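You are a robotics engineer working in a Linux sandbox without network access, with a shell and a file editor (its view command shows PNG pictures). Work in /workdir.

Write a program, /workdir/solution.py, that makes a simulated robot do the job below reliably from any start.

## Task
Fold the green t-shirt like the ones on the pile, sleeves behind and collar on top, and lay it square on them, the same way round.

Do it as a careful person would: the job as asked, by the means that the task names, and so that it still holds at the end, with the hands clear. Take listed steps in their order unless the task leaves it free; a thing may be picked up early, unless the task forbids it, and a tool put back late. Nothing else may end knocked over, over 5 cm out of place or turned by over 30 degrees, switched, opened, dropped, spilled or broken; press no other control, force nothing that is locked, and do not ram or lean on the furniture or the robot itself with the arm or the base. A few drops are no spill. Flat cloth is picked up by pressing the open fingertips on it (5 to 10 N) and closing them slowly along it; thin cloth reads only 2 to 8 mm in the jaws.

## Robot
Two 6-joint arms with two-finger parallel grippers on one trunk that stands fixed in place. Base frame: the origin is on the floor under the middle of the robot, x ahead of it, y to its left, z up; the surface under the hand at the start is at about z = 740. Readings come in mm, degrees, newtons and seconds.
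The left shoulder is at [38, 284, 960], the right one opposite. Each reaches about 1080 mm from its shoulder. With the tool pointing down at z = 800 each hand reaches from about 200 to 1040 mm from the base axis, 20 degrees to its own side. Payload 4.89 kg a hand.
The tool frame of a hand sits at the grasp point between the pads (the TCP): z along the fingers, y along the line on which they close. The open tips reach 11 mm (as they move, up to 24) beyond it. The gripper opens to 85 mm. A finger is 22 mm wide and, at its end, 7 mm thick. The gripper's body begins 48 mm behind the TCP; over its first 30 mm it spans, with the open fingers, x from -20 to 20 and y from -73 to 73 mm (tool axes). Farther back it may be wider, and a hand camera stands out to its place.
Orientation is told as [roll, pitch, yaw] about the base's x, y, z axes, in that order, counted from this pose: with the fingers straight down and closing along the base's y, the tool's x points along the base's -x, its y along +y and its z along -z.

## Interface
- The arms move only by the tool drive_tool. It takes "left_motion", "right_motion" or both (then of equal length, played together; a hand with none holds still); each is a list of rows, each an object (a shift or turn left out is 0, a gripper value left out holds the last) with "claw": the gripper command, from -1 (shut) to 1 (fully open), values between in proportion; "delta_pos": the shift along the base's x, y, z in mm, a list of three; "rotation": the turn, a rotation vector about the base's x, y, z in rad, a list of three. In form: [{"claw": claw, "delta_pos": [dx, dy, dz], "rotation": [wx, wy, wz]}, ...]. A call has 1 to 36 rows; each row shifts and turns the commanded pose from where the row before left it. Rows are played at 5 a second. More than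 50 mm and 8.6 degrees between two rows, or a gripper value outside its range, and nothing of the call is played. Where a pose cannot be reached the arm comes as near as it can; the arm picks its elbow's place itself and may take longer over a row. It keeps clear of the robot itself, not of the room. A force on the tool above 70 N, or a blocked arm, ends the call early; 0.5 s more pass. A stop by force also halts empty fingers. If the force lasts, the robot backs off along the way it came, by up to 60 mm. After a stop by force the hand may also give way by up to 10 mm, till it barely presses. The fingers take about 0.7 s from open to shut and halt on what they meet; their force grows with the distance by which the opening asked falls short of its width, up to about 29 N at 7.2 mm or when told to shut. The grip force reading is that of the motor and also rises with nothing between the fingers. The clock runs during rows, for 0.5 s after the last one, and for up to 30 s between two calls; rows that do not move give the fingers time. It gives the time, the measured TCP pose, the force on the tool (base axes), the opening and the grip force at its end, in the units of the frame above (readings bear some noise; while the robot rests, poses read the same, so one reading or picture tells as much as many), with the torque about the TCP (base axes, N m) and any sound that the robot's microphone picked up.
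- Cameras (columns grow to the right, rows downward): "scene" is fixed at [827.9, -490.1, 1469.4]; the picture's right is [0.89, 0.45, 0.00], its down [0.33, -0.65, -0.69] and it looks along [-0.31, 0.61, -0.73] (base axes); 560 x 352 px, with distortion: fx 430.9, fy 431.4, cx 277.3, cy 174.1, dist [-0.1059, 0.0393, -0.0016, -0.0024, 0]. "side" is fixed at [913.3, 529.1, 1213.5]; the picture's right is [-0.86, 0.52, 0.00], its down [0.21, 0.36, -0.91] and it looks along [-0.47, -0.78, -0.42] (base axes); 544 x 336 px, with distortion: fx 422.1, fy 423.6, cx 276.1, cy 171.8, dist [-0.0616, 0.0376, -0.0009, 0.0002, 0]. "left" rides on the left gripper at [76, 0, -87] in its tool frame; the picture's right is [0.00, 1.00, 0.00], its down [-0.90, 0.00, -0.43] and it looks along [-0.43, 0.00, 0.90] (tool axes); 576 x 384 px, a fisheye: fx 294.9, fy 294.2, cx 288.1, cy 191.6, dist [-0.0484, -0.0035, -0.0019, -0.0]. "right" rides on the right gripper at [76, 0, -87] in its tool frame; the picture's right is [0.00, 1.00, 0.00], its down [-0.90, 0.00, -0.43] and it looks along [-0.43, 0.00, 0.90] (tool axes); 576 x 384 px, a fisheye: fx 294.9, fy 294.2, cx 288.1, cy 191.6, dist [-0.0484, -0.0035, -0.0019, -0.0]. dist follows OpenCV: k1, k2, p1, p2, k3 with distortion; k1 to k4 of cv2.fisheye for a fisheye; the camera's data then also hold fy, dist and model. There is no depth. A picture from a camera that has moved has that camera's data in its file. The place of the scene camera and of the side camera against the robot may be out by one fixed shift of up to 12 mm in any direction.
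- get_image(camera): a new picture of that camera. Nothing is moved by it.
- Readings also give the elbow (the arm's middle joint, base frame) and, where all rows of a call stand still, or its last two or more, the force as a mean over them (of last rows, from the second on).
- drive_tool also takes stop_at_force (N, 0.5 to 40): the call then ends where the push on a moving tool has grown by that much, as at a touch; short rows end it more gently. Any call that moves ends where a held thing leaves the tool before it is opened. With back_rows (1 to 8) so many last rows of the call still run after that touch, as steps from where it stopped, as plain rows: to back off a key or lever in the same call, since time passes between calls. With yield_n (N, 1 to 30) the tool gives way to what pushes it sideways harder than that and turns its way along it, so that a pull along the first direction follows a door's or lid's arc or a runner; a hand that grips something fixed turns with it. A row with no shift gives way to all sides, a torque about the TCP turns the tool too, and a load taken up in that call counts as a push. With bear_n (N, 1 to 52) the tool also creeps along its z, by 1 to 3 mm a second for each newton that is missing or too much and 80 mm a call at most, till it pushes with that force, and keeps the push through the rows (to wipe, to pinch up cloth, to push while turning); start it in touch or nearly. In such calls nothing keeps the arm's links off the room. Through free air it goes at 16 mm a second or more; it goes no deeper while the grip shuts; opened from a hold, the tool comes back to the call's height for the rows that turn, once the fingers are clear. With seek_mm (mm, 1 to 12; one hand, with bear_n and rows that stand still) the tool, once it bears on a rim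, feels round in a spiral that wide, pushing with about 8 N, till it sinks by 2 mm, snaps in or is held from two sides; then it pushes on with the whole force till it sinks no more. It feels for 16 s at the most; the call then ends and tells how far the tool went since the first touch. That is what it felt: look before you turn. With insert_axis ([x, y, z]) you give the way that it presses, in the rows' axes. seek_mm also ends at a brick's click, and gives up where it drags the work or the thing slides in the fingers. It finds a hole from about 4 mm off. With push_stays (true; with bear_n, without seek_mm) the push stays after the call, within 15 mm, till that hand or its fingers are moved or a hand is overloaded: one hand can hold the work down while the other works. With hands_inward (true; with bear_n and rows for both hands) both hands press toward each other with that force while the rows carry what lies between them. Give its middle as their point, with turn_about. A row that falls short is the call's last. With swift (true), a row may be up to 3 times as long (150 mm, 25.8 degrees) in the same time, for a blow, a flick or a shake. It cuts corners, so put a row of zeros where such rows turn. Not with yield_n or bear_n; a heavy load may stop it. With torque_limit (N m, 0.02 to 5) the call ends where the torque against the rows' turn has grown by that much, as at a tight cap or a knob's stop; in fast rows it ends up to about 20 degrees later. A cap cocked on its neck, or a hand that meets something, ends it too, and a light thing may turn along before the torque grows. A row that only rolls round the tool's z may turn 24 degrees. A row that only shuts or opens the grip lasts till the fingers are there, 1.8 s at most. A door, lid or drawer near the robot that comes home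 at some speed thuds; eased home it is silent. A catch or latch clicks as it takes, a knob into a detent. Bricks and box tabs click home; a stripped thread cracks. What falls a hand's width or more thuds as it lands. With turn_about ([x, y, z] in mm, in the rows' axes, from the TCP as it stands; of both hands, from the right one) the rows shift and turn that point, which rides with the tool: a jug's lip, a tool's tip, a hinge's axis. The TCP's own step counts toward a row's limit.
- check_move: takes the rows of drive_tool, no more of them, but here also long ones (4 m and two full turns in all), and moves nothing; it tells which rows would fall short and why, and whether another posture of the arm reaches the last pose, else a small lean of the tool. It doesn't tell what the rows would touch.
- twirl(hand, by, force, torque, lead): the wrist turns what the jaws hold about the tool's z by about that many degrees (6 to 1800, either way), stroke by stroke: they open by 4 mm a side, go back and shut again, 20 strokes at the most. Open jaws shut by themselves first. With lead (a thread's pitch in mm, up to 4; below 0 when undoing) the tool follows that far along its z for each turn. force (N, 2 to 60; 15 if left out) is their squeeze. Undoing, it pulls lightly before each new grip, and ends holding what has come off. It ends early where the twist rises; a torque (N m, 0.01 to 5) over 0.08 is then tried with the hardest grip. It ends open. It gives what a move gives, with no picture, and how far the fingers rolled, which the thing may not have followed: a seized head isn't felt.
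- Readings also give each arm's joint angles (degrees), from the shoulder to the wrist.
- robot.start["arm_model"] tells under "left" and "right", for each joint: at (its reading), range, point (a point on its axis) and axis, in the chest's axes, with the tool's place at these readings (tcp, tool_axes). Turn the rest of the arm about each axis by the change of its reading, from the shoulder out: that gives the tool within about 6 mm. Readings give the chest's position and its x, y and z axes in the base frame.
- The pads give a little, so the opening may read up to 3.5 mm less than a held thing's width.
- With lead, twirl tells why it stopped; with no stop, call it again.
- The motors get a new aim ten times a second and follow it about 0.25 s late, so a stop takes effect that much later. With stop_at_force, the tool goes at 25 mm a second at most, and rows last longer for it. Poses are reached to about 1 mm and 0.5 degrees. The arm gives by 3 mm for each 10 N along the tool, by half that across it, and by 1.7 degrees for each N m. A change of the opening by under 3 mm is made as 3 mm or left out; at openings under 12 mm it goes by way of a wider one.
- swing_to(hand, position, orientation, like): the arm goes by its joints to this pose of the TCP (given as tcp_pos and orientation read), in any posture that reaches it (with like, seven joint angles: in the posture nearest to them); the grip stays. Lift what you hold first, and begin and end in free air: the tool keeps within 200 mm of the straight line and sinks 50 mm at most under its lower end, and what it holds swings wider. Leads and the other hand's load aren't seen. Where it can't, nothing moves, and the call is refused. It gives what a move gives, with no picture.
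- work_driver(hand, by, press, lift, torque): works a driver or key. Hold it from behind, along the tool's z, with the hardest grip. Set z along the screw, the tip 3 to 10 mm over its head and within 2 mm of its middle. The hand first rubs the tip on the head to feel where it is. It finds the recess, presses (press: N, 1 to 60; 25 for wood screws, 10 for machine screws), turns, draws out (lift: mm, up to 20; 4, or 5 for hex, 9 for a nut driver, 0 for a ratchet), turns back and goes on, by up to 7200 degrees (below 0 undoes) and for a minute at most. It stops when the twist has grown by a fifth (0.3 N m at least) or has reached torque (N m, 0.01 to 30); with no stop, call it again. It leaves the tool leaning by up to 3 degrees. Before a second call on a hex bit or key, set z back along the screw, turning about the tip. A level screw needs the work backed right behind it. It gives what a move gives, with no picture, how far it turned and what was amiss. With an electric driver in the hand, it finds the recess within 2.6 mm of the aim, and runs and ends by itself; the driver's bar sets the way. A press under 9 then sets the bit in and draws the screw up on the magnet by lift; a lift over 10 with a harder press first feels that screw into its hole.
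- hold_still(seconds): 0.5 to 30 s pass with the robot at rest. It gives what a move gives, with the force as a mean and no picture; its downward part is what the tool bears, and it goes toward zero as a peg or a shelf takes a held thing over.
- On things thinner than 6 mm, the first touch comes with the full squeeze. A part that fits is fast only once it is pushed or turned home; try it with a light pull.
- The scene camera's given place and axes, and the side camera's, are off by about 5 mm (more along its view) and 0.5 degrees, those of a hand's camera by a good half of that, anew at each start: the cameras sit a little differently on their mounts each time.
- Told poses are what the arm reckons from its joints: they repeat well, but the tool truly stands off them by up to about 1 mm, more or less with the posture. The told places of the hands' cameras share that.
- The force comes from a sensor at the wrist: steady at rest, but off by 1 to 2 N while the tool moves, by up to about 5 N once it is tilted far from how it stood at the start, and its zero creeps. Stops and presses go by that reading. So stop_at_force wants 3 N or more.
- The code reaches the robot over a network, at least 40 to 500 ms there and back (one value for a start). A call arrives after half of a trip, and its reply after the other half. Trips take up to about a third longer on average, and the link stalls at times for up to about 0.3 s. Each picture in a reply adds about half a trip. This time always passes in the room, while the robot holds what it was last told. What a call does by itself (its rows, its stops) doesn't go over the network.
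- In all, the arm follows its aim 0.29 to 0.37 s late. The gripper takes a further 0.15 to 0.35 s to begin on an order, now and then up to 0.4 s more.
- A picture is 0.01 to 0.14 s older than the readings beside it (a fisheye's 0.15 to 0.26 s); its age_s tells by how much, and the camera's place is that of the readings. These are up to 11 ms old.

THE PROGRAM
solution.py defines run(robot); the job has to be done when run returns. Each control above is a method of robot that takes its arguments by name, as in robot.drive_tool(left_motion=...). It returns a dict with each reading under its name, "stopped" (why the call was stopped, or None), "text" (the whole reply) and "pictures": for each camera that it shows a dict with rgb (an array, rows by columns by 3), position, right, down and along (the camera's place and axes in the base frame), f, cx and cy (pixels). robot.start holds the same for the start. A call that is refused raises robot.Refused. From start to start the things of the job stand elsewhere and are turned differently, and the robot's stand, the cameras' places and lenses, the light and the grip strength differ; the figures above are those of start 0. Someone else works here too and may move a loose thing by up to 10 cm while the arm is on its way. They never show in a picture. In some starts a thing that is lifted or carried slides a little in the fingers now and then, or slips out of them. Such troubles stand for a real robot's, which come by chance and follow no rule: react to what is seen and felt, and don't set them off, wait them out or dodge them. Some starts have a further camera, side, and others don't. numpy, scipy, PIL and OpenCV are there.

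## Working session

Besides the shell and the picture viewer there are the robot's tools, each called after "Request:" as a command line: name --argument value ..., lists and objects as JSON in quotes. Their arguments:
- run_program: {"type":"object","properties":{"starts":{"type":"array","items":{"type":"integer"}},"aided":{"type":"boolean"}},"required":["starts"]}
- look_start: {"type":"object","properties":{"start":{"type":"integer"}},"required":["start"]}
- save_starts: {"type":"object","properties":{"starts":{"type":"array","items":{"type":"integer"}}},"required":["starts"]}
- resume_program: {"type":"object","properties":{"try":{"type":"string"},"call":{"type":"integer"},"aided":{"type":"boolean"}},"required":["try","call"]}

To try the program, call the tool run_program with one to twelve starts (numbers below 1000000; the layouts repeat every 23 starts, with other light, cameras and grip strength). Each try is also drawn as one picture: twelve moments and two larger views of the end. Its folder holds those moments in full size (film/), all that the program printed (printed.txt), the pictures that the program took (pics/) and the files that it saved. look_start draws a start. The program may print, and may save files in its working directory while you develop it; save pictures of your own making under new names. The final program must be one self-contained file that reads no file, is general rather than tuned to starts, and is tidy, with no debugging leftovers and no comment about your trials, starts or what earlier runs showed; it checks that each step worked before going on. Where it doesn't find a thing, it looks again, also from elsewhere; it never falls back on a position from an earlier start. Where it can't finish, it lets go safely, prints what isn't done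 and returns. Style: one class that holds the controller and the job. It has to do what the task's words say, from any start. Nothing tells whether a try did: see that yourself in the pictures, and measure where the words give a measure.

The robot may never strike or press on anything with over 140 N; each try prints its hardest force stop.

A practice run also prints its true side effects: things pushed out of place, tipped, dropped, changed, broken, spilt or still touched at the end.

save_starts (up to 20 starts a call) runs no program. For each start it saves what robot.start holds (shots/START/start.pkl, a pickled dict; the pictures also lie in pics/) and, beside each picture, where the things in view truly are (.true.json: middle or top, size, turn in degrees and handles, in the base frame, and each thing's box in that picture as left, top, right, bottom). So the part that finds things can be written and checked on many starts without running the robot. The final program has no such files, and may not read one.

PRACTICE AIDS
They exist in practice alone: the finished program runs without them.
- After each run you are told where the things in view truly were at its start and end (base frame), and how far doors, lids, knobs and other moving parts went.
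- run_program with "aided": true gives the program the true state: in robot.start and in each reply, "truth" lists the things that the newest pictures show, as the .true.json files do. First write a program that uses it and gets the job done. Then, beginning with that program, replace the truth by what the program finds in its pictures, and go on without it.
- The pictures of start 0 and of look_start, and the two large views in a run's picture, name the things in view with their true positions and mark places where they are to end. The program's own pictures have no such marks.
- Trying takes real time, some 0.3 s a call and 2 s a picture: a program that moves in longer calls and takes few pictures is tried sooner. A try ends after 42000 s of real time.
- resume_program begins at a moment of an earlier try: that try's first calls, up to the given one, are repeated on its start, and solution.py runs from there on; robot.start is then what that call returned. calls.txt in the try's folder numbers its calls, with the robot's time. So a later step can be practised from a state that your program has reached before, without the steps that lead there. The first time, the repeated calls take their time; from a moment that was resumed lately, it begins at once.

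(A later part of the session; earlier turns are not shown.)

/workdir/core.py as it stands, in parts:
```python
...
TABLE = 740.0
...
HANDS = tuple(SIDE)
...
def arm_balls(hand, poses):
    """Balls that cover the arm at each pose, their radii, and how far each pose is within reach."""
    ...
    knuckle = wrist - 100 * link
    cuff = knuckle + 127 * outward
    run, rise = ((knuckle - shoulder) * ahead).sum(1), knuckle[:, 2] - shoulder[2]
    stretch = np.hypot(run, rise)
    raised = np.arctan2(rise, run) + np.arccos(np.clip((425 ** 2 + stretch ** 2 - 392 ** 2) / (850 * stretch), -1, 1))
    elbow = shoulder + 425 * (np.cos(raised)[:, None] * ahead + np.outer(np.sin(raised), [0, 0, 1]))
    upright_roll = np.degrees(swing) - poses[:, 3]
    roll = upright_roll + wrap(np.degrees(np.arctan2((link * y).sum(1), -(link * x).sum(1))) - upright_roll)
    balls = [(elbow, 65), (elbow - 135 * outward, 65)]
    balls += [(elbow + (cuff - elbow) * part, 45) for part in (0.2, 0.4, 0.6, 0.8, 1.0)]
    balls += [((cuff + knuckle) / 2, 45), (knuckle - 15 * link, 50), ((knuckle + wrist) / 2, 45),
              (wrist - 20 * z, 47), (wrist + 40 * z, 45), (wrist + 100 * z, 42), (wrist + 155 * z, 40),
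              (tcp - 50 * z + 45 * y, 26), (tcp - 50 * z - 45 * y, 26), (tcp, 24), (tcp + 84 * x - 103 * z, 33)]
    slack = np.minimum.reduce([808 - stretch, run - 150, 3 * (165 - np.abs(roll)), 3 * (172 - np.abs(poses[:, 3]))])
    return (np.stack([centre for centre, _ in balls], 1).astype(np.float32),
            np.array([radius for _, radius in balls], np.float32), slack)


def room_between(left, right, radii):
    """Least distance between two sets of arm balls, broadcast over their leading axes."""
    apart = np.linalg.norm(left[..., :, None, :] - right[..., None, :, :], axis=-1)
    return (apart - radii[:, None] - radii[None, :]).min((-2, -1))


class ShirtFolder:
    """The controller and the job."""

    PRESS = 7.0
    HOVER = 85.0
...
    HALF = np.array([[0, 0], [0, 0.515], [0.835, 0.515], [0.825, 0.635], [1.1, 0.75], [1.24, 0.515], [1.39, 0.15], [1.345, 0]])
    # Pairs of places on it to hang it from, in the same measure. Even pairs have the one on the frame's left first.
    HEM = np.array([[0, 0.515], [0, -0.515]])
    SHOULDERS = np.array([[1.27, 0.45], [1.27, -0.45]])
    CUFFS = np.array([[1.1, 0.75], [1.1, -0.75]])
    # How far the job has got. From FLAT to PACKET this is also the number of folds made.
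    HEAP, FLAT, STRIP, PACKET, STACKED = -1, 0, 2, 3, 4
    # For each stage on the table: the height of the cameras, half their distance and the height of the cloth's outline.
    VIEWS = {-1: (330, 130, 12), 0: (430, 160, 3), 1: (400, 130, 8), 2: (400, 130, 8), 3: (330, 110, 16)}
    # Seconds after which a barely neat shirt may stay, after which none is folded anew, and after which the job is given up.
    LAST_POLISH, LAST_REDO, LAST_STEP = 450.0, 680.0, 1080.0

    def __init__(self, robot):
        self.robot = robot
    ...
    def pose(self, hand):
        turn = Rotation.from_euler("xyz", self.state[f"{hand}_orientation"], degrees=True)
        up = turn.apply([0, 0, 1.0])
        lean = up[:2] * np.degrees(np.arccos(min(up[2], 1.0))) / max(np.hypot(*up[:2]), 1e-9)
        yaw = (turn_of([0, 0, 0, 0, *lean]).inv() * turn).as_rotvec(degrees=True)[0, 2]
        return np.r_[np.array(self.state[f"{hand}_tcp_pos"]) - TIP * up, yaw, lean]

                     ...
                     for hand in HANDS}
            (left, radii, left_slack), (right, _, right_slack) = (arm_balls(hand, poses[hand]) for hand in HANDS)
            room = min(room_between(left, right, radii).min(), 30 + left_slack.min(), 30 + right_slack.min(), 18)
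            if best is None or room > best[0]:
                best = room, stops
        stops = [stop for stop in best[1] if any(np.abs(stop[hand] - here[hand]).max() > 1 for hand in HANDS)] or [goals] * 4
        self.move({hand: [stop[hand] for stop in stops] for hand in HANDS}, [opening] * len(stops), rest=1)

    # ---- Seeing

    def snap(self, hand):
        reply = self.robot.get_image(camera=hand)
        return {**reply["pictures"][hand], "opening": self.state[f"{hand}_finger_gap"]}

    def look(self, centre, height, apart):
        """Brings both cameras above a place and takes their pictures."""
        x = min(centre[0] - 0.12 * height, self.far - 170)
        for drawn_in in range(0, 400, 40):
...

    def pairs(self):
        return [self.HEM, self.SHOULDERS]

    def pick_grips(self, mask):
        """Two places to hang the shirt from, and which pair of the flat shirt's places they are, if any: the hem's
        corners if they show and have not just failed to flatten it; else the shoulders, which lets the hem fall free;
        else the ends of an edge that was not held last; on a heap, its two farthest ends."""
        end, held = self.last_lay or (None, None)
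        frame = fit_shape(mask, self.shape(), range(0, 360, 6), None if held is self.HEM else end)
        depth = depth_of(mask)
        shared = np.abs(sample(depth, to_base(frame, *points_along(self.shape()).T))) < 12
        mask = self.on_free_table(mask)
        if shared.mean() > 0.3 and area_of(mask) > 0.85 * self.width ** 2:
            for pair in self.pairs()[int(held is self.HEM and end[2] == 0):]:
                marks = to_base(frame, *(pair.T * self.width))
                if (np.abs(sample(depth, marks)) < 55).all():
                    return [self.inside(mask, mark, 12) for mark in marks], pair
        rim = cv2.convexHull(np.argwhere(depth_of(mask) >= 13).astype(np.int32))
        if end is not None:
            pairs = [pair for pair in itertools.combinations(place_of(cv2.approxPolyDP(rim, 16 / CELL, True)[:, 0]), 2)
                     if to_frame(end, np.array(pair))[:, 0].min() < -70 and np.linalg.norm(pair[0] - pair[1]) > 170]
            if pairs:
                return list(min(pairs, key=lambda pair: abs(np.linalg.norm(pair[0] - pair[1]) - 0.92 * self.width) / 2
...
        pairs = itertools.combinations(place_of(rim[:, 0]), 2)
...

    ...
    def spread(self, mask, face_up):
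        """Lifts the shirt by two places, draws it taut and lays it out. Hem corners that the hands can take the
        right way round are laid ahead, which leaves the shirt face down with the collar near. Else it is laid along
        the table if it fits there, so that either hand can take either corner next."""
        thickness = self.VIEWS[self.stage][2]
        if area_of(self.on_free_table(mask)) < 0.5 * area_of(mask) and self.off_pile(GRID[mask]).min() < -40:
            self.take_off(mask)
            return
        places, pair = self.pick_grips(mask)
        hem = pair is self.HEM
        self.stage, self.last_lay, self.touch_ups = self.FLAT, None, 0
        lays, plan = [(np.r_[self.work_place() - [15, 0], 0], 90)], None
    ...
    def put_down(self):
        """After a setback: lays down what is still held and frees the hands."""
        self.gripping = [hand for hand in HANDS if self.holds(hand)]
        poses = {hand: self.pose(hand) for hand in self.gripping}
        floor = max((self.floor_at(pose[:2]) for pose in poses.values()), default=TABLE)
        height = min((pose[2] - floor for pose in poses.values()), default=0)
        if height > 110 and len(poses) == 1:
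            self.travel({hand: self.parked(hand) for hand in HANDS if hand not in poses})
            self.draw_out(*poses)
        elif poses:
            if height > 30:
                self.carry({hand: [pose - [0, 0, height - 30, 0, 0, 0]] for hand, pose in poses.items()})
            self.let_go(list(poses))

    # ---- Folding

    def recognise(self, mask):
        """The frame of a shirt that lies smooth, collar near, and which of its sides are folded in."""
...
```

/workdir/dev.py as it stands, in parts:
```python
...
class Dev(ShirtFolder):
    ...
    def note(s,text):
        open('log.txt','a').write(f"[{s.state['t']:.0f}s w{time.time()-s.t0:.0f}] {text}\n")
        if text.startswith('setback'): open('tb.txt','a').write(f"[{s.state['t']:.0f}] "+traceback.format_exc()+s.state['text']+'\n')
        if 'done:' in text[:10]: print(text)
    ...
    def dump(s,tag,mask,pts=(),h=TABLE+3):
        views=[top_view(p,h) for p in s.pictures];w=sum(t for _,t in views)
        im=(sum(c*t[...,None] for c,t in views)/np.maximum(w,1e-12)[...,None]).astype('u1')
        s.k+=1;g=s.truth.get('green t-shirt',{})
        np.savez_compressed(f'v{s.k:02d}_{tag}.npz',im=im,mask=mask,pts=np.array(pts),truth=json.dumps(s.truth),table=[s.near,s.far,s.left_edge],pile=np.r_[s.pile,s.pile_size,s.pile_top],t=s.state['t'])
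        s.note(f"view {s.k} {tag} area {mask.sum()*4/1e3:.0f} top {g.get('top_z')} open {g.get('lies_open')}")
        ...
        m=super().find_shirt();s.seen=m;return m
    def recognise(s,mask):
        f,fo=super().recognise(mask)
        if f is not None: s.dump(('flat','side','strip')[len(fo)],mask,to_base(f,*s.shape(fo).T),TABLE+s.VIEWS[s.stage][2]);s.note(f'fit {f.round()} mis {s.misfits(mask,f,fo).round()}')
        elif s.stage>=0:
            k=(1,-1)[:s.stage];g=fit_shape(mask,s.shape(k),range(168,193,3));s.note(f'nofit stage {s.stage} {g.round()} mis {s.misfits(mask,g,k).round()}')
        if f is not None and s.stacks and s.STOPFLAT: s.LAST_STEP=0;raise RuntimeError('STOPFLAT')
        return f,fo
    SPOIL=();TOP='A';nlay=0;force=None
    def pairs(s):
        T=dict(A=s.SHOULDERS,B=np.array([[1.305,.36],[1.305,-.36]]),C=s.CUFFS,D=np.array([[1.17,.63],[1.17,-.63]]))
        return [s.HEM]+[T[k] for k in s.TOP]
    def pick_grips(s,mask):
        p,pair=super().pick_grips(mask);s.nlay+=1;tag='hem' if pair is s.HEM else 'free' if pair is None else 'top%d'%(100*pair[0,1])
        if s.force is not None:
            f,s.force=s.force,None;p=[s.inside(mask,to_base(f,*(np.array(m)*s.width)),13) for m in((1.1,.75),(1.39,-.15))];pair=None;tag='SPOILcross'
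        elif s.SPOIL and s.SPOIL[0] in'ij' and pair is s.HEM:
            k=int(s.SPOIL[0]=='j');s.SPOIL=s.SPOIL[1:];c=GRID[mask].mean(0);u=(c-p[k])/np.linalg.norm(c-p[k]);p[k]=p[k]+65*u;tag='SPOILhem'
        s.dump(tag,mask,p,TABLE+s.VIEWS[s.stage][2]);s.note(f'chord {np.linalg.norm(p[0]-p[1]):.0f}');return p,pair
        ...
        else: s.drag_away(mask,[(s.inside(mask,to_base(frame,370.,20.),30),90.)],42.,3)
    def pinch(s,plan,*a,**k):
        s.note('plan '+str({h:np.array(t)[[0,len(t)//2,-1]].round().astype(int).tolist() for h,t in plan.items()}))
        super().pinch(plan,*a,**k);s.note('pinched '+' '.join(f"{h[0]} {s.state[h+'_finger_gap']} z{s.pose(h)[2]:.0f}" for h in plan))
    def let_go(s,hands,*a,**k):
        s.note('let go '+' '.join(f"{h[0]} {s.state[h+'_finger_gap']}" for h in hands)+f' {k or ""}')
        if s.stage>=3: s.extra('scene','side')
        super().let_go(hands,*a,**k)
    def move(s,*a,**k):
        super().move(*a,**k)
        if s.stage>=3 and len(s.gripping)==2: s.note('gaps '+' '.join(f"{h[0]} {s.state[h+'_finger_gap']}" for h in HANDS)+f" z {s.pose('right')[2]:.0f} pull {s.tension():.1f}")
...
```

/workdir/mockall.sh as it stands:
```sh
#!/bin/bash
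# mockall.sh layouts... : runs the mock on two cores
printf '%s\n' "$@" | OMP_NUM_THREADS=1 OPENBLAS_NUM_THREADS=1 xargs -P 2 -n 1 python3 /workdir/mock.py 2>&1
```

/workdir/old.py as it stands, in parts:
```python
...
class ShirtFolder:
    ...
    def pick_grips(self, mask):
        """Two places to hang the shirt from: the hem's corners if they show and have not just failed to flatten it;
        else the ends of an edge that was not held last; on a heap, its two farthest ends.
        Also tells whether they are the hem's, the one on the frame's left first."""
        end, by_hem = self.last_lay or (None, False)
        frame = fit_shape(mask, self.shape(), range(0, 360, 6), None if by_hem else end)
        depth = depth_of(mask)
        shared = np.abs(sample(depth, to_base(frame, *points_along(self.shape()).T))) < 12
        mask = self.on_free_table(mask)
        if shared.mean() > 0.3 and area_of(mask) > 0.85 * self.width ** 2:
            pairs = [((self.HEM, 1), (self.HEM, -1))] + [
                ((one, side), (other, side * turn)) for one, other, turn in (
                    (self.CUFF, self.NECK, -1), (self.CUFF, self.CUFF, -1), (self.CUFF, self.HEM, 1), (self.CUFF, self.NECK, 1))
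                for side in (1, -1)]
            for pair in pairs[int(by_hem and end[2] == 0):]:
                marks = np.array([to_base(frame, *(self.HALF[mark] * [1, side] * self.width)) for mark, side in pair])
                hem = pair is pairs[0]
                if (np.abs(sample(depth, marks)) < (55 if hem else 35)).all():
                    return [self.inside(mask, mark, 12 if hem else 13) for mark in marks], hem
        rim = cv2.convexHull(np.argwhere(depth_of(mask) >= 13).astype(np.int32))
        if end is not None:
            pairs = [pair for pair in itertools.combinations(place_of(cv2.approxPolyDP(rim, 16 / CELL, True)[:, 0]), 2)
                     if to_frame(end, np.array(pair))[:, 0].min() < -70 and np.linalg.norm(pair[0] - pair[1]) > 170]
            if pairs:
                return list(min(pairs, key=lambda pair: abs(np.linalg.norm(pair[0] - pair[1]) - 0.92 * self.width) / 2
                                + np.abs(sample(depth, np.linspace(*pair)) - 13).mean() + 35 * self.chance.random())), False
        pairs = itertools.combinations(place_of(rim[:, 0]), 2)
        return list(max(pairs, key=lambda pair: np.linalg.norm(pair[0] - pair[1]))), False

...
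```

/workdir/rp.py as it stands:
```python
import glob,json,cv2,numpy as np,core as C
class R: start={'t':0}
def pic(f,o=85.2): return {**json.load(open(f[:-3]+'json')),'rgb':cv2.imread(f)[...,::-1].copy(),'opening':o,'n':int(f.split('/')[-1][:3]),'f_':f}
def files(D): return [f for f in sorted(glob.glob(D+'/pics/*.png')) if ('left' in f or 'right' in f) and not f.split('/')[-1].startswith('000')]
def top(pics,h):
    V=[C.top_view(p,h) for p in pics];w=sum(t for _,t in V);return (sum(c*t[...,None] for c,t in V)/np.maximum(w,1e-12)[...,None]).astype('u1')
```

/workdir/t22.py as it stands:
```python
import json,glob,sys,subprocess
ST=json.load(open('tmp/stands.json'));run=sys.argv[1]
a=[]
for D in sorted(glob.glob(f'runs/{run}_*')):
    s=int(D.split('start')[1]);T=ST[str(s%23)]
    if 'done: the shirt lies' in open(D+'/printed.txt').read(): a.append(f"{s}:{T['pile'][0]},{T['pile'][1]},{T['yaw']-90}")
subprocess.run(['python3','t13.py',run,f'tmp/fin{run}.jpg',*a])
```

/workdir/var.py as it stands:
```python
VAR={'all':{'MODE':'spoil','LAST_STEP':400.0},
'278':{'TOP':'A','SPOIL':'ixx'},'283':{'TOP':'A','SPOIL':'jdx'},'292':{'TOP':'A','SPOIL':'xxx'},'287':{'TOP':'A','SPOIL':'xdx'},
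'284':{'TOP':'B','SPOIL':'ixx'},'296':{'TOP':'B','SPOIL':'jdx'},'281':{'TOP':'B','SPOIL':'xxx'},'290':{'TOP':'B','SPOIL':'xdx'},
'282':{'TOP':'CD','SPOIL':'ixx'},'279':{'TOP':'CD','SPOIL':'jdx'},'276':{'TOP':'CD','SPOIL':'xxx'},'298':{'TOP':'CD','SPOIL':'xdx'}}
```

```bash
cd /workdir && python3 - <<'E'
s=open('core.py').read()
def rep(a,b,n=1):
    global s
    assert s.count(a)==n,(a,s.count(a));s=s.replace(a,b)
rep('''    balls += [(elbow + (cuff - elbow) * part, 45)''','''    balls += [(shoulder + (elbow - shoulder) * part - 138 * outward, 56) for part in (0.1, 0.33, 0.55, 0.78)]
    balls += [(elbow + (cuff - elbow) * part, 45)''')
open('core.py','w').write(s)
E
cat > t25.py <<'E'
from rp import *
import old as O,re,ast
for f in sorted(glob.glob('runs/*/tb.txt')):
    for blk in re.split(r'^\[\d+\] ',open(f).read(),flags=re.M):
        if 'meet the other arm' not in blk: continue
        st={k:ast.literal_eval(v) for k,v in re.findall(r'^(\w+_(?:tcp_pos|orientation)): (.*)$',blk,flags=re.M)}
        g=C.ShirtFolder(R);g.state=st;P={h:g.pose(h) for h in C.HANDS};o=[]
        for M in(O,C):
            (a,r,_),(b,_,_)=(M.arm_balls(h,P[h]) for h in C.HANDS);d=np.linalg.norm(a[0][:,None]-b[0][None],axis=-1)-r[:,None]-r[None]
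            o.append((int(d.min()),tuple(int(v) for v in np.unravel_index(d.argmin(),d.shape))))
        print(f[5:-7],P['left'].round().astype(int),P['right'].round().astype(int),o)
E
python3 t25.py | uniq
```

```text
011_start152 [ 421 -491  835  -65  -15   16] [ 468 -623  828  -66  -20   -9] [(32, (13, 17)), (24, (12, 2))]
011_start158 [645 442 801   0   0   0] [344 440 800   0  -4  -4] [(58, (4, 10)), (18, (3, 12))]
012_start173 [ 609 -307  912   12  -27   -5] [ 841 -268  866   12    0    0] [(2, (10, 3)), (2, (14, 7))]
012_start181 [641 499 778   0   0   0] [349 503 776   0 -12 -12] [(94, (4, 10)), (11, (3, 12))]
012_start181 [445 376 810 -87 -15  16] [450 272 811  94 -40  -3] [(33, (8, 10)), (33, (12, 14))]
014_start227 [445 412 809 -91 -15  16] [448 293 814  89 -40   0] [(27, (8, 10)), (27, (12, 14))]
017_start296 [639 482 779   0   0   0] [351 484 777   0 -12 -12] [(99, (4, 10)), (12, (3, 12))]
017_start296 [665 494 772   0   0   0] [325 502 768   0  -8  -9] [(102, (4, 10)), (2, (3, 12))]
017_start296 [665 493 822   1   0   0] [321 502 805   0  -8  -9] [(91, (3, 10)), (-9, (3, 12))]
017_start296 [665 494 831   1   0   0] [319 502 808   0  -8  -9] [(91, (3, 10)), (-9, (3, 12))]
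017_start296 [665 494 831   1   0   0] [318 502 810   0  -8  -9] [(90, (3, 10)), (-11, (3, 12))]
017_start298 [ 325 -177 1169    0   -7    7] [ 663 -200 1165    0    0    0] [(39, (17, 1)), (39, (21, 1))]
```

```bash
cd /workdir && python3 - <<'E'
s=open('core.py').read()
def rep(a,b,n=1):
    global s
    assert s.count(a)==n,(a,s.count(a));s=s.replace(a,b)
rep("balls = [(elbow, 65), (elbow - 135 * outward, 65)]","balls = [(elbow, 65), (elbow - 120 * outward, 65), (elbow - 170 * outward, 65)]")
rep('''    apart = np.linalg.norm(left[..., :, None, :] - right[..., None, :, :], axis=-1)
    return (apart - radii[:, None] - radii[None, :]).min((-2, -1))''',
'''    squares = sum((left[..., :, None, axis] - right[..., None, :, axis]) ** 2 for axis in range(3))
    return (np.sqrt(squares) - np.add.outer(radii, radii)).min((-2, -1))''')
rep('''    # Pairs of places on it to hang it from, in the same measure. Even pairs have the one on the frame's left first.
''','''    # Pairs of places to hang it from, in the same measure.
''')
rep('''    CUFFS = np.array([[1.1, 0.75], [1.1, -0.75]])
''','')
rep('''    def pairs(self):
        return [self.HEM, self.SHOULDERS]

''','')
rep(s[s.index('        """Two places to hang the shirt from'):s.index("        end, held = self.last_lay")],
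'''        """Two places to hang the shirt from: the hem's corners if they show and have not just failed to flatten it;
        else the shoulders, which lets the hem fall free; else the ends of an edge that was not held last; on a heap,
        its two farthest ends. Also gives the pair that they stand for, if any, the one on the frame's left first."""
''')
rep("for pair in self.pairs()[int(held is self.HEM and end[2] == 0):]:","for pair in (self.HEM, self.SHOULDERS)[int(held is self.HEM and end[2] == 0):]:")
rep('''        """Lifts the shirt by two places, draws it taut and lays it out. Hem corners that the hands can take the
        right way round are laid ahead, which leaves the shirt face down with the collar near. Else it is laid along
        the table if it fits there, so that either hand can take either corner next."""''',
'''        """Lifts the shirt by two places, draws it taut and lays it out. A pair that the hands can take the right way
        round is laid ahead: the shoulders leave the shirt face up with the hem near, the hem face down with the collar
        near. Else it is laid along the table if it fits there, so that either hand can take either corner next."""''')
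rep('''            self.let_go(list(poses))

    # ---- Folding''','''            self.let_go(list(poses))
        elif "other arm" in self.state["text"]:
            self.part_arms()

    # ---- Folding''')
rep('''    # ---- Seeing
''','''    def part_arms(self):
        """Takes the hands the short step that makes the most room between the arms."""
        steps = [[x, y, z, 0, 0, 0] for x, y, z in itertools.product((-50, 0, 50), (-50, 0, 50), (5, 40))]
        poses = {hand: self.pose(hand) + steps for hand in HANDS}
        (left, radii, left_slack), (right, _, right_slack) = (arm_balls(hand, poses[hand]) for hand in HANDS)
        room = room_between(left[:, None], right[None], radii) + np.add.outer(left_slack.clip(max=0), right_slack.clip(max=0))
        self.move({hand: [poses[hand][index]] for hand, index in zip(HANDS, np.unravel_index(room.argmax(), room.shape))}, step=25)

    # ---- Seeing
''')
open('core.py','w').write(s)
d=open('dev.py').read()
a=d.index("    SPOIL=();TOP");b=d.index("    def pinch(s,plan")
d=d[:a]+'''    def pick_grips(s,mask):
        p,pair=super().pick_grips(mask);s.dump('hem' if pair is s.HEM else 'free' if pair is None else 'top',mask,p,TABLE+s.VIEWS[s.stage][2]);s.note(f'chord {np.linalg.norm(p[0]-p[1]):.0f}');return p,pair
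    def spread(s,*a):
        super().spread(*a);s.note(f'lay {s.last_lay and s.last_lay[0].round()} face_up {a[1]}')
'''+d[b:]
open('dev.py','w').write(d)
E
echo "VAR={'all':{}}" > var.py; python3 t25.py | uniq; cat core.py dev.py var.py > solution.py; time ./mockall.sh $(seq 0 22) | grep -v "^done"; cp core.py solution.py
```

```text
011_start152 [ 421 -491  835  -65  -15   16] [ 468 -623  828  -66  -20   -9] [(32, (13, 17)), (24, (13, 3))]
011_start158 [645 442 801   0   0   0] [344 440 800   0  -4  -4] [(58, (4, 10)), (18, (4, 13))]
012_start173 [ 609 -307  912   12  -27   -5] [ 841 -268  866   12    0    0] [(2, (10, 3)), (2, (15, 8))]
012_start181 [641 499 778   0   0   0] [349 503 776   0 -12 -12] [(94, (4, 10)), (11, (4, 13))]
012_start181 [445 376 810 -87 -15  16] [450 272 811  94 -40  -3] [(33, (8, 10)), (33, (13, 15))]
014_start227 [445 412 809 -91 -15  16] [448 293 814  89 -40   0] [(27, (8, 10)), (27, (13, 15))]
017_start296 [639 482 779   0   0   0] [351 484 777   0 -12 -12] [(99, (4, 10)), (12, (4, 13))]
017_start296 [665 494 772   0   0   0] [325 502 768   0  -8  -9] [(102, (4, 10)), (2, (4, 13))]
017_start296 [665 493 822   1   0   0] [321 502 805   0  -8  -9] [(91, (3, 10)), (-9, (4, 13))]
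017_start296 [665 494 831   1   0   0] [319 502 808   0  -8  -9] [(91, (3, 10)), (-9, (4, 13))]
017_start296 [665 494 831   1   0   0] [318 502 810   0  -8  -9] [(90, (3, 10)), (-11, (4, 13))]
017_start298 [ 325 -177 1169    0   -7    7] [ 663 -200 1165    0    0    0] [(39, (17, 1)), (16, (22, 2))]
RESULT 1 stage 6 t 172 calls 60 room 21 slack 3 pile off [0. 0.] setbacks 0 cpu 22
RESULT 0 stage 6 t 167 calls 60 room 18 slack 0 pile off [0. 0.] setbacks 0 cpu 26
   !! room -3 [916. 174. 846.  -0.   0.  40.] [621. 239. 846.  -0.  -8.   8.]
RESULT 3 stage 6 t 171 calls 60 room -3 slack 0 pile off [0. 0.] setbacks 0 cpu 24
RESULT 2 stage 6 t 229 calls 84 room 12 slack 0 pile off [  5. -18.] setbacks 0 cpu 29
RESULT 4 stage 6 t 167 calls 60 room 28 slack 1 pile off [0. 0.] setbacks 0 cpu 22
RESULT 5 stage 6 t 202 calls 74 room 22 slack 0 pile off [ 9. -2.] setbacks 0 cpu 29
RESULT 6 stage 6 t 205 calls 74 room 23 slack 0 pile off [  5. -10.] setbacks 0 cpu 29
RESULT 7 stage 6 t 205 calls 74 room 24 slack 0 pile off [10. -2.] setbacks 0 cpu 34
RESULT 8 stage 6 t 204 calls 74 room 21 slack 1 pile off [  2. -10.] setbacks 0 cpu 32
RESULT 9 stage 6 t 169 calls 60 room 10 slack 0 pile off [0. 0.] setbacks 0 cpu 33
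RESULT 10 stage 6 t 169 calls 60 room 10 slack 1 pile off [0. 0.] setbacks 0 cpu 23
RESULT 11 stage 6 t 167 calls 60 room 26 slack 3 pile off [0. 0.] setbacks 0 cpu 24
RESULT 12 stage 6 t 203 calls 74 room 22 slack 0 pile off [ 9. -4.] setbacks 0 cpu 29
RESULT 13 stage 6 t 201 calls 74 room 24 slack 1 pile off [ 9. -4.] setbacks 0 cpu 26
RESULT 14 stage 6 t 169 calls 60 room 25 slack 3 pile off [0. 0.] setbacks 0 cpu 22
RESULT 15 stage 6 t 169 calls 60 room 24 slack 2 pile off [0. 0.] setbacks 0 cpu 28
RESULT 16 stage 6 t 171 calls 60 room 19 slack 1 pile off [0. 0.] setbacks 0 cpu 23
RESULT 17 stage 6 t 166 calls 60 room 26 slack 4 pile off [0. 0.] setbacks 0 cpu 25
RESULT 18 stage 6 t 167 calls 60 room 26 slack 7 pile off [0. 0.] setbacks 0 cpu 27
RESULT 19 stage 6 t 206 calls 74 room 23 slack 0 pile off [  1. -11.] setbacks 0 cpu 28
RESULT 20 stage 6 t 182 calls 66 room 10 slack 1 pile off [0. 0.] setbacks 0 cpu 29
RESULT 21 stage 6 t 166 calls 60 room 20 slack 1 pile off [0. 0.] setbacks 0 cpu 27
RESULT 22 stage 6 t 169 calls 60 room 25 slack 3 pile off [0. 0.] setbacks 0 cpu 28
real	5m24.016s
user	9m21.713s
sys	0m40.635s
```

```bash
cd /workdir && python3 - <<'E'
import numpy as np,core as C
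P={'left':[916,174,846,0,0,40.],'right':[621,239,846,0,-8,8.]}
(a,r,_),(b,_,_)=(C.arm_balls(h,P[h]) for h in C.HANDS);d=np.linalg.norm(a[0][:,None]-b[0][None],axis=-1)-r[:,None]-r[None]
for k in np.argsort(d.ravel())[:4]: i,j=np.unravel_index(k,d.shape);print(i,j,d[i,j].round(),a[0][i].round(),b[0][j].round())
E
grep -E "plan|fold|lay" tmp/mock/3/log.txt | cut -c1-260; echo; grep -E "plan|fold|lay|setback" tmp/mock/20/log.txt | cut -c1-260;  echo; grep -E "plan" runs/014_start210/log.txt | cut -c1-260 | head -8
```

```text
2 13 0.0 [ 443.  276. 1165.] [ 502.  196. 1106.]
2 14 15.0 [ 443.  276. 1165.] [ 548.  241. 1107.]
2 15 31.0 [ 443.  276. 1165.] [ 581.  279. 1126.]
1 14 39.0 [ 440.  326. 1165.] [ 548.  241. 1107.]
[12s w8] plan {'left': [[698, 342, 740, 121, 0, 0], [728, 225, 1111, 30, 0, 0], [834, 444, 751, 0, 0, 0]], 'right': [[818, 146, 740, 101, 4, -20], [551, 121, 1111, 10, 0, 0], [538, 444, 751, -20, -16, -16]]}
[40s w9] lay [686. 444.  90.] face_up False
[43s w11] plan {'left': [[540, 176, 740, -20, 0, 0], [580, 317, 1145, -72, 0, 0], [931, 362, 752, -90, 0, 0]], 'right': [[810, 78, 740, -20, 0, 0], [658, 69, 1145, -72, 0, 0], [931, 68, 752, -90, -16, -16]]}
[67s w12] lay [931. 215.   0.] face_up True
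[71s w13] fold 1 of 3
[71s w14] plan {'right': [[620, 8, 740, 0, 0, 0], [621, 168, 824, 0, 8, 8], [621, 239, 756, 0, -8, 8]], 'left': [[916, 74, 740, 0, -10, 0], [916, 149, 781, 0, 0, 26], [916, 174, 756, 0, 0, 40]]}
[88s w16] fold 2 of 3
[88s w16] plan {'right': [[622, 420, 740, 20, -38, -14], [622, 262, 823, 20, 0, -26], [622, 192, 756, 20, 0, -40]], 'left': [[914, 354, 740, 0, 0, 0], [914, 279, 781, 0, 0, -26], [914, 254, 756, 0, 0, -33]]}
[106s w19] fold 3 of 3
[106s w19] plan {'right': [[929, 148, 740, -110, -16, -45], [703, 151, 862, -110, -23, -23], [598, 151, 766, -110, -23, -23]], 'left': [[929, 283, 740, -90, 0, 0], [703, 280, 862, -90, -29, 0], [598, 280, 766, -90, -45, 0]]}
[133s w21] laying it on the pile
[133s w22] plan {'left': [[738, 284, 740, -90, 12, 0], [918, -35, 963, -83, -16, 16], [720, -60, 802, -83, 0, 0]], 'right': [[738, 146, 740, 90, 12, -10], [935, -171, 963, 97, -12, 0], [737, -196, 802, 97, 0, 0]]}
[170s w24] done: the shirt lies folded on the pile

[12s w10] plan {'left': [[520, 498, 740, 121, 0, 0], [605, 342, 1111, 30, 0, 0], [642, 548, 751, 0, 0, 0]], 'right': [[640, 302, 740, 121, 5, -9], [428, 238, 1111, 30, 8, -8], [348, 548, 751, 0, 0, -33]]}
[40s w11] lay [495. 548.  90.] face_up False
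[43s w13] plan {'left': [[350, 280, 740, -20, 0, 0], [434, 444, 1145, -72, 0, 0], [765, 498, 752, -90, 0, 0]], 'right': [[620, 182, 740, -20, 0, 0], [513, 196, 1145, -72, 0, 0], [765, 202, 752, -90, -12, 0]]}
[67s w14] lay [765. 350.   0.] face_up True
[70s w15] fold 1 of 3
[70s w17] plan {'right': [[456, 144, 740, 0, 0, 0], [456, 302, 823, 0, 0, 12], [456, 372, 756, 0, -8, 8]], 'left': [[752, 210, 740, 0, 0, 0], [752, 285, 781, 0, 0, 26], [752, 310, 756, 0, 0, 40]]}
[88s w20] fold 2 of 3
[88s w20] plan {'left': [[456, 554, 740, 0, 0, 0], [456, 396, 823, 0, 0, -26], [456, 326, 756, 0, 0, -40]]}
[103s w20] plan {'left': [[748, 490, 740, 0, 0, 0], [748, 413, 782, 0, 0, -26], [748, 386, 756, 0, 0, -40]]}
[120s w22] fold 3 of 3
[120s w23] plan {'right': [[761, 282, 740, 89, 0, -30], [534, 287, 862, 89, -29, 0], [428, 288, 766, 89, -22, 0]], 'left': [[763, 417, 740, -91, 0, 0], [535, 417, 863, -91, -29, 0], [429, 418, 766, -91, -16, 16]]}
[145s w26] laying it on the pile
[145s w26] plan {'left': [[572, 418, 740, -90, 12, 0], [692, 117, 965, -75, 0, 0], [497, 65, 802, -75, 0, 0]], 'right': [[572, 282, 740, 90, 12, 0], [727, -14, 965, 105, 0, 0], [532, -66, 802, 105, 0, 0]]}
[181s w29] done: the shirt lies folded on the pile

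[15s w66] plan {'left': [[720, 356, 740, -58, 0, 0], [735, 199, 1111, -149, 0, 0], [832, 404, 751, -180, 0, 22]], 'right': [[844, 160, 740, -78, 10, -47], [556, 94, 1111, -169, 0, 0], [536, 404, 751, -200, -8, -8]]}
[44s w1174] plan {'left': [[764, 244, 740, 39, 0, 0], [727, 142, 1111, 10, 0, 0], [832, 404, 751, 0, 0, 0]], 'right': [[572, 86, 740, 39, 0, 0], [507, 104, 1111, 10, 0, 0], [536, 404, 751, 0, -8, -8]]}
[85s w2520] plan {'left': [[880, 274, 740, 23, 0, 0], [764, 148, 1111, 6, 0, 0], [832, 404, 751, 0, 0, 0]], 'right': [[596, 154, 740, 23, 0, 0], [505, 122, 1111, 6, 0, 0], [536, 404, 751, 0, -8, -8]]}
[122s w3496] plan {'left': [[532, 412, 740, 84, 0, 0], [675, 193, 1111, 21, 0, 0], [832, 404, 751, 0, 0, 0]], 'right': [[508, 184, 740, 84, 0, 0], [485, 120, 1111, 21, 8, -8], [536, 404, 751, 0, -8, -8]]}
[163s w4838] plan {'left': [[846, 114, 740, 9, 0, 0], [754, 110, 1111, 2, 0, 0], [832, 404, 751, 0, 0, 0]], 'right': [[570, 68, 740, 9, 0, 0], [500, 99, 1111, 2, 0, 0], [536, 404, 751, 0, -8, -8]]}
[199s w5666] plan {'left': [[598, 48, 740, 13, -10, -2], [581, 279, 1145, -64, 0, 0], [926, 358, 752, -90, 0, 0]], 'right': [[844, 104, 740, 13, -10, -2], [680, 74, 1145, -64, -12, 0], [926, 62, 752, -90, -22, 0]]}
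[233s w6474] plan {'left': [[556, 290, 740, 105, 0, 0], [704, 175, 1111, 26, 0, 0], [832, 404, 751, 0, 0, 0]], 'right': [[622, 36, 740, 105, 0, 0], [491, 70, 1111, 26, 0, 0], [536, 404, 751, 0, -8, -8]]}
[275s w7437] plan {'left': [[756, 8, 740, -25, 0, 0], [664, 268, 1145, 61, 0, 0], [926, 358, 752, 90, 0, 0]], 'right': [[536, 110, 740, -25, 0, 0], [559, 77, 1145, 61, 0, 0], [926, 62, 752, 90, -22, 0]]}
```

```bash
cd /workdir && grep -E "plan|fold [123]|setback|final|packet" runs/014_start227/log.txt | cut -c1-250 | head -14; echo; grep -E "plan|fold [123]|setback|final|packet" runs/012_start181/log.txt | cut -c1-250 | sed -n 4,12p; sed -n 44,75p runs/016_start273/calls.txt | awk '{printf "%s:%s ",$2,substr($4,1,1)}'
```

```text
[14s w67] plan {'left': [[584, 522, 740, 103, 0, 0], [617, 337, 1111, 26, 0, 0], [642, 548, 751, 0, 0, 0]], 'right': [[638, 296, 740, 103, 2, -10], [431, 247, 1111, 26, 8, -8], [348, 548, 751, 0, -23, -23]]}
[56s w1628] plan {'left': [[338, 320, 740, -16, 0, 0], [429, 452, 1145, -72, 0, 0], [763, 492, 752, -90, 0, 0]], 'right': [[612, 240, 740, -16, 0, 0], [511, 205, 1145, -72, 0, 0], [763, 198, 752, -90, -12, 0]]}
[88s w2731] fold 1 of 3
[88s w2732] plan {'right': [[460, 134, 740, 0, 0, 0], [460, 297, 825, 0, 0, 12], [460, 369, 756, 0, -8, 8]], 'left': [[768, 210, 740, 0, 0, 0], [768, 277, 777, 0, 0, 26], [768, 298, 756, 0, 0, 40]]}
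[109s w3192] fold 2 of 3
[109s w3192] plan {'left': [[482, 554, 740, -2, 0, 0], [477, 402, 820, -2, -1, -26], [475, 335, 756, -2, -1, -40]]}
[125s w3570] plan {'left': [[776, 478, 740, -2, 0, 0], [774, 409, 779, -2, -1, -26], [773, 386, 756, -2, -1, -40]]}
[128s w3580] setback: the cloth is not where it was seen
[133s w3598] fold 3 of 3
[133s w3598] plan {'right': [[783, 284, 740, 89, -1, -40], [532, 291, 874, 89, -22, 0], [413, 293, 766, 89, -45, 1]], 'left': [[786, 410, 740, -91, 0, 0], [533, 411, 875, -91, -29, 1], [414, 413, 766, -91, -16, 16]]}
[149s w3987] setback: a hand did not get where it was sent
[150s w4022] setback: a move ended early (stopped in row 1 (left hand): the arm was blocked (arm near the other arm); the commanded pose is now the measured one)
[151s w4056] setback: a move ended early (stopped in row 1 (left hand): the arm was blocked (arm near the other arm); the commanded pose is now the measured one)
[163s w4265] view 6 packet area 41 top 800.0 open 0.29

[96s w2132] fold 1 of 3
[96s w2134] plan {'right': [[468, 160, 740, -1, 0, 0], [469, 293, 810, -1, 0, 12], [470, 349, 756, -1, -16, 16]], 'left': [[757, 196, 740, -1, 0, 0], [758, 282, 787, -1, 0, 26], [759, 313, 756, -1, 0, 40]]}
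[119s w2631] fold 2 of 3
[119s w2631] plan {'right': [[460, 512, 740, 39, -23, -19], [458, 407, 797, 39, 0, -26], [458, 365, 756, 39, -1, -40]], 'left': [[751, 482, 740, -1, 0, 0], [749, 405, 782, -1, 0, -26], [749, 379, 756, -1, -1, -40]]}
[140s w3295] fold 3 of 3
[140s w3295] plan {'right': [[781, 288, 740, 93, 2, -40], [534, 276, 873, 93, -8, -8], [418, 269, 766, 93, -45, -3]], 'left': [[773, 400, 740, -87, 0, 0], [528, 382, 872, -87, -29, -2], [413, 375, 766, -87, -16, 16]]}
[157s w3657] setback: a move ended early (stopped in row 3 (left hand): the arm was blocked (arm near the other arm); the commanded pose is now the measured one)
[173s w4013] view 6 packet area 38 top 789.0 open 0.27
[173s w4013] packet [479. 327. 182.] [235. 182.]
101.3:g 101.8:g 108.7:d 109.0:g 110.0:g 112.2:d 115.5:d 119.0:d 120.6:d 122.7:d 125.8:d 126.1:g 126.7:g 131.5:d 131.9:g 132.8:g 135.1:d 138.3:d 142.2:d 144.9:d 146.6:d 149.6:d 150.0:g 150.6:g 156.4:d 156.8:g 157.7:g 160.0:d 163.2:d 168.1:d 169.6:d 171.1:d 
```

```bash
cd /workdir && python3 - <<'E'
import numpy as np,core as C
names='elb elb120 elb170 u.1 u.33 u.55 u.78 f.2 f.4 f.6 f.8 cuff ck knuckle kw w-20 w40 w100 w155 jaw+ jaw- tcp cam'.split()
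for P in({'left':[445,412,809,-91,-15,16.],'right':[448,293,814,89,-40,0.]},{'left':[445,376,810,-87,-15,16.],'right':[450,272,811,94,-40,-3.]},{'left':[421,-491,835,-65,-15,16.],'right':[468,-623,828,-66,-20,-9.]}):
  (a,r,_),(b,_,_)=(C.arm_balls(h,P[h]) for h in C.HANDS);d=np.linalg.norm(a[0][:,None]-b[0][None],axis=-1)-r[:,None]-r[None]
  for k in np.argsort(d.ravel())[:5]: i,j=np.unravel_index(k,d.shape);print(names[i],names[j],d[i,j].round(),a[0][i].round(),b[0][j].round())
  print()
E
```

```text
u.1 w-20 26.0 [ 140.  308. 1002.] [ 264.  293. 1033.]
u.1 kw 27.0 [ 140.  308. 1002.] [ 256.  252. 1000.]
knuckle w-20 30.0 [ 284.  417. 1050.] [ 264.  293. 1033.]
u.1 knuckle 37.0 [ 140.  308. 1002.] [228. 198. 976.]
u.33 w-20 40.0 [ 138.  306. 1100.] [ 264.  293. 1033.]

knuckle w-20 37.0 [ 278.  391. 1046.] [ 266.  258. 1030.]
u.1 w-20 44.0 [ 128.  300. 1002.] [ 266.  258. 1030.]
u.1 kw 52.0 [ 128.  300. 1002.] [257. 219. 994.]
knuckle w40 52.0 [ 278.  391. 1046.] [305. 261. 984.]
u.33 w-20 59.0 [ 126.  299. 1100.] [ 266.  258. 1030.]

knuckle u.1 27.0 [ 303. -324. 1040.] [ 178. -349. 1002.]
knuckle u.33 31.0 [ 303. -324. 1040.] [ 184. -357. 1100.]
w155 cam 32.0 [ 393. -461.  938.] [ 391. -566.  946.]
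jaw- cam 34.0 [ 362. -491.  898.] [ 391. -566.  946.]
kw u.33 52.0 [ 331. -377. 1064.] [ 184. -357. 1100.]
```

```bash
cd /workdir && diff tmp/core_015.py core.py | grep '^>' | cut -c1-170; awk 'length>135' core.py | wc -l; python3 -m pyflakes core.py 2>&1 | head; grep -h -m1 " pile \[" runs/017_*/log.txt | sed 's/.*table/table/; s/|.*//' | tr '\n' ' '; cp core.py solution.py; cp core.py tmp/core_018.py; python3 -c "import solution"
```

```text
> def brightness(colours):
>     return np.log(colours[..., 0] + 15)
> def warmth(colours):
>     return (red - blue) / (red + blue + 30)
>     balls = [(elbow, 65), (elbow - 120 * outward, 65), (elbow - 170 * outward, 65)]
>     balls += [(shoulder + (elbow - shoulder) * part - 138 * outward, 56) for part in (0.1, 0.33, 0.55, 0.78)]
>     squares = sum((left[..., :, None, axis] - right[..., None, :, axis]) ** 2 for axis in range(3))
>     return (np.sqrt(squares) - np.add.outer(radii, radii)).min((-2, -1))
>     # Half the flat shirt's outline, from the middle of the hem to the middle of the collar, in lengths of the hem.
>     HALF = np.array([[0, 0], [0, 0.515], [0.835, 0.515], [0.825, 0.635], [1.1, 0.75], [1.24, 0.515], [1.39, 0.15], [1.345, 0]])
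>     # Pairs of places to hang it from, in the same measure.
>     HEM = np.array([[0, 0.515], [0, -0.515]])
>     SHOULDERS = np.array([[1.27, 0.45], [1.27, -0.45]])
>         self.room, self.spare_reach = 25.0, 5.0
>     def part_arms(self):
>         """Takes the hands the short step that makes the most room between the arms."""
>         steps = [[x, y, z, 0, 0, 0] for x, y, z in itertools.product((-50, 0, 50), (-50, 0, 50), (5, 40))]
>         poses = {hand: self.pose(hand) + steps for hand in HANDS}
>         (left, radii, left_slack), (right, _, right_slack) = (arm_balls(hand, poses[hand]) for hand in HANDS)
>         room = room_between(left[:, None], right[None], radii) + np.add.outer(left_slack.clip(max=0), right_slack.clip(max=0))
>         self.move({hand: [poses[hand][index]] for hand, index in zip(HANDS, np.unravel_index(room.argmax(), room.shape))}, step=25)
> 
>     def find_table(self, pile, shirt):
>         """The table's edges round the places of the pile and the shirt. Each is the sharpest straight step in
>         colour on its side: the wood is warmer than the wall and brighter than the floor."""
>         def edge(measure, axis, sign, band, low, high):
>             slopes, _ = blend(self.pictures, TABLE,
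>                               lambda colours: ndimage.gaussian_filter1d(measure(colours), 2.0, axis, order=1))
>             places, across = (GRID_X, GRID_Y)[axis], (GRID_Y, GRID_X)[axis]
>             steps = sign * np.median(slopes.compress((across > band[0]) & (across < band[1]), 1 - axis), 1 - axis)
>             steps[(places < low) | (places > high)] = 0
>             if steps.max() < 0.006:
>                 raise RuntimeError("the table's edges are not in view")
>             return float(places[steps.argmax()])
> 
>         band = pile[1], shirt[1] + 100
>         self.far = edge(warmth, 0, -1, band, max(pile[0], shirt[0]) + 60, np.inf)
>         self.near = edge(brightness, 0, 1, band, self.far - 730, self.far - 500)
>         self.left_edge = edge(brightness, 1, -1, (self.near + 20, self.near + 400), shirt[1], np.inf)
>             blobs = [largest(blend(self.pictures, TABLE + 28, measure)[0] > 0.5) for measure in (redness, greenness)]
>             if min(map(area_of, blobs)) > 5e3:
>                 pile, shirt = (GRID[blob].mean(0) for blob in blobs)
>                 self.find_table(pile, shirt)
>                 self.find_pile(pile)
>                 self.width, self.place = 1.39 * self.pile_size[0], shirt
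>         narrow = np.vstack([half[:2], half[-3:]])
>         else the shoulders, which lets the hem fall free; else the ends of an edge that was not held last; on a heap,
>         its two farthest ends. Also gives the pair that they stand for, if any, the one on the frame's left first."""
>         end, held = self.last_lay or (None, None)
>         frame = fit_shape(mask, self.shape(), range(0, 360, 6), None if held is self.HEM else end)
>             for pair in (self.HEM, self.SHOULDERS)[int(held is self.HEM and end[2] == 0):]:
>                 marks = to_base(frame, *(pair.T * self.width))
>                 if (np.abs(sample(depth, marks)) < 55).all():
>                     return [self.inside(mask, mark, 12) for mark in marks], pair
>                                 + np.abs(sample(depth, np.linspace(*pair)) - 13).mean() + 35 * self.chance.random())), None
>         return list(max(pairs, key=lambda pair: np.linalg.norm(pair[0] - pair[1]))), None
>         """Lifts the shirt by two places, draws it taut and lays it out. A pair that the hands can take the right way
>         round is laid ahead: the shoulders leave the shirt face up with the hem near, the hem face down with the collar
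>         near. Else it is laid along the table if it fits there, so that either hand can take either corner next."""
>         places, pair = self.pick_grips(mask)
>         hem = pair is self.HEM
>         if pair is not None:
>         self.last_lay = end, pair
>         elif "other arm" in self.state["text"]:
>             self.part_arms()
>         folds = [(cuff, to_base(frame, 0.0, side * (half - 7))), (corner, to_base(frame, 0.0, side * (half - 9)))]
>             corner = to_base(self.pile, self.pile_size[0] / 2 + 20, self.pile_size[1] / 2 - 18) + shift
>             pose = [*corner, self.pile_top + 232, self.pile[2] - 90, *(lean * unit(135))]
>             return arm_balls("left", pose)[2] > self.spare_reach
>                 track.append([*to_base(self.pile, fold + bite - 1 + run, across), top + z, turn, 0, 0])
>             self.spare_reach += 20
0
python3.13: No module named pyflakes
table 452 1140 388  table 450 1132 286  table 500 1184 692  table 498 1196 388  table 504 1192 342  table 500 1198 384  table 500 1190 438  table 204 894 490  table 252 942 336  table 398 1088 392  table 302 992 790  table 206 898 386  
```

```bash
cd /workdir && python3 - <<'E'
import numpy as np,core as C
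class R:
    start={'t':0,'text':'the arm would meet the other arm','left_tcp_pos':[664.7,493.6,854.5],'left_orientation':[0,.2,.6],'right_tcp_pos':[314.6,498.6,833.7],'right_orientation':[8.7,-8.1,-.4],'left_finger_gap':22,'right_finger_gap':22}
f=C.ShirtFolder(R)
def mv(t,**k):
    for u in np.linspace(0,1,5):
        (a,r,s1),(b,_,s2)=(C.arm_balls(h,f.pose(h)*(1-u)+u*t[h][0]) for h in C.HANDS);print(round(float(C.room_between(a,b,r)[0])),end=' ')
    print({h:(v[0]-f.pose(h)).round()[:3] for h,v in t.items()})
f.move=mv;f.put_down()
E
cmp core.py solution.py && echo same
```

```text
-12 -1 12 27 43 {'left': array([-50., -50.,  40.]), 'right': array([ 50., -50.,   5.])}
same
```

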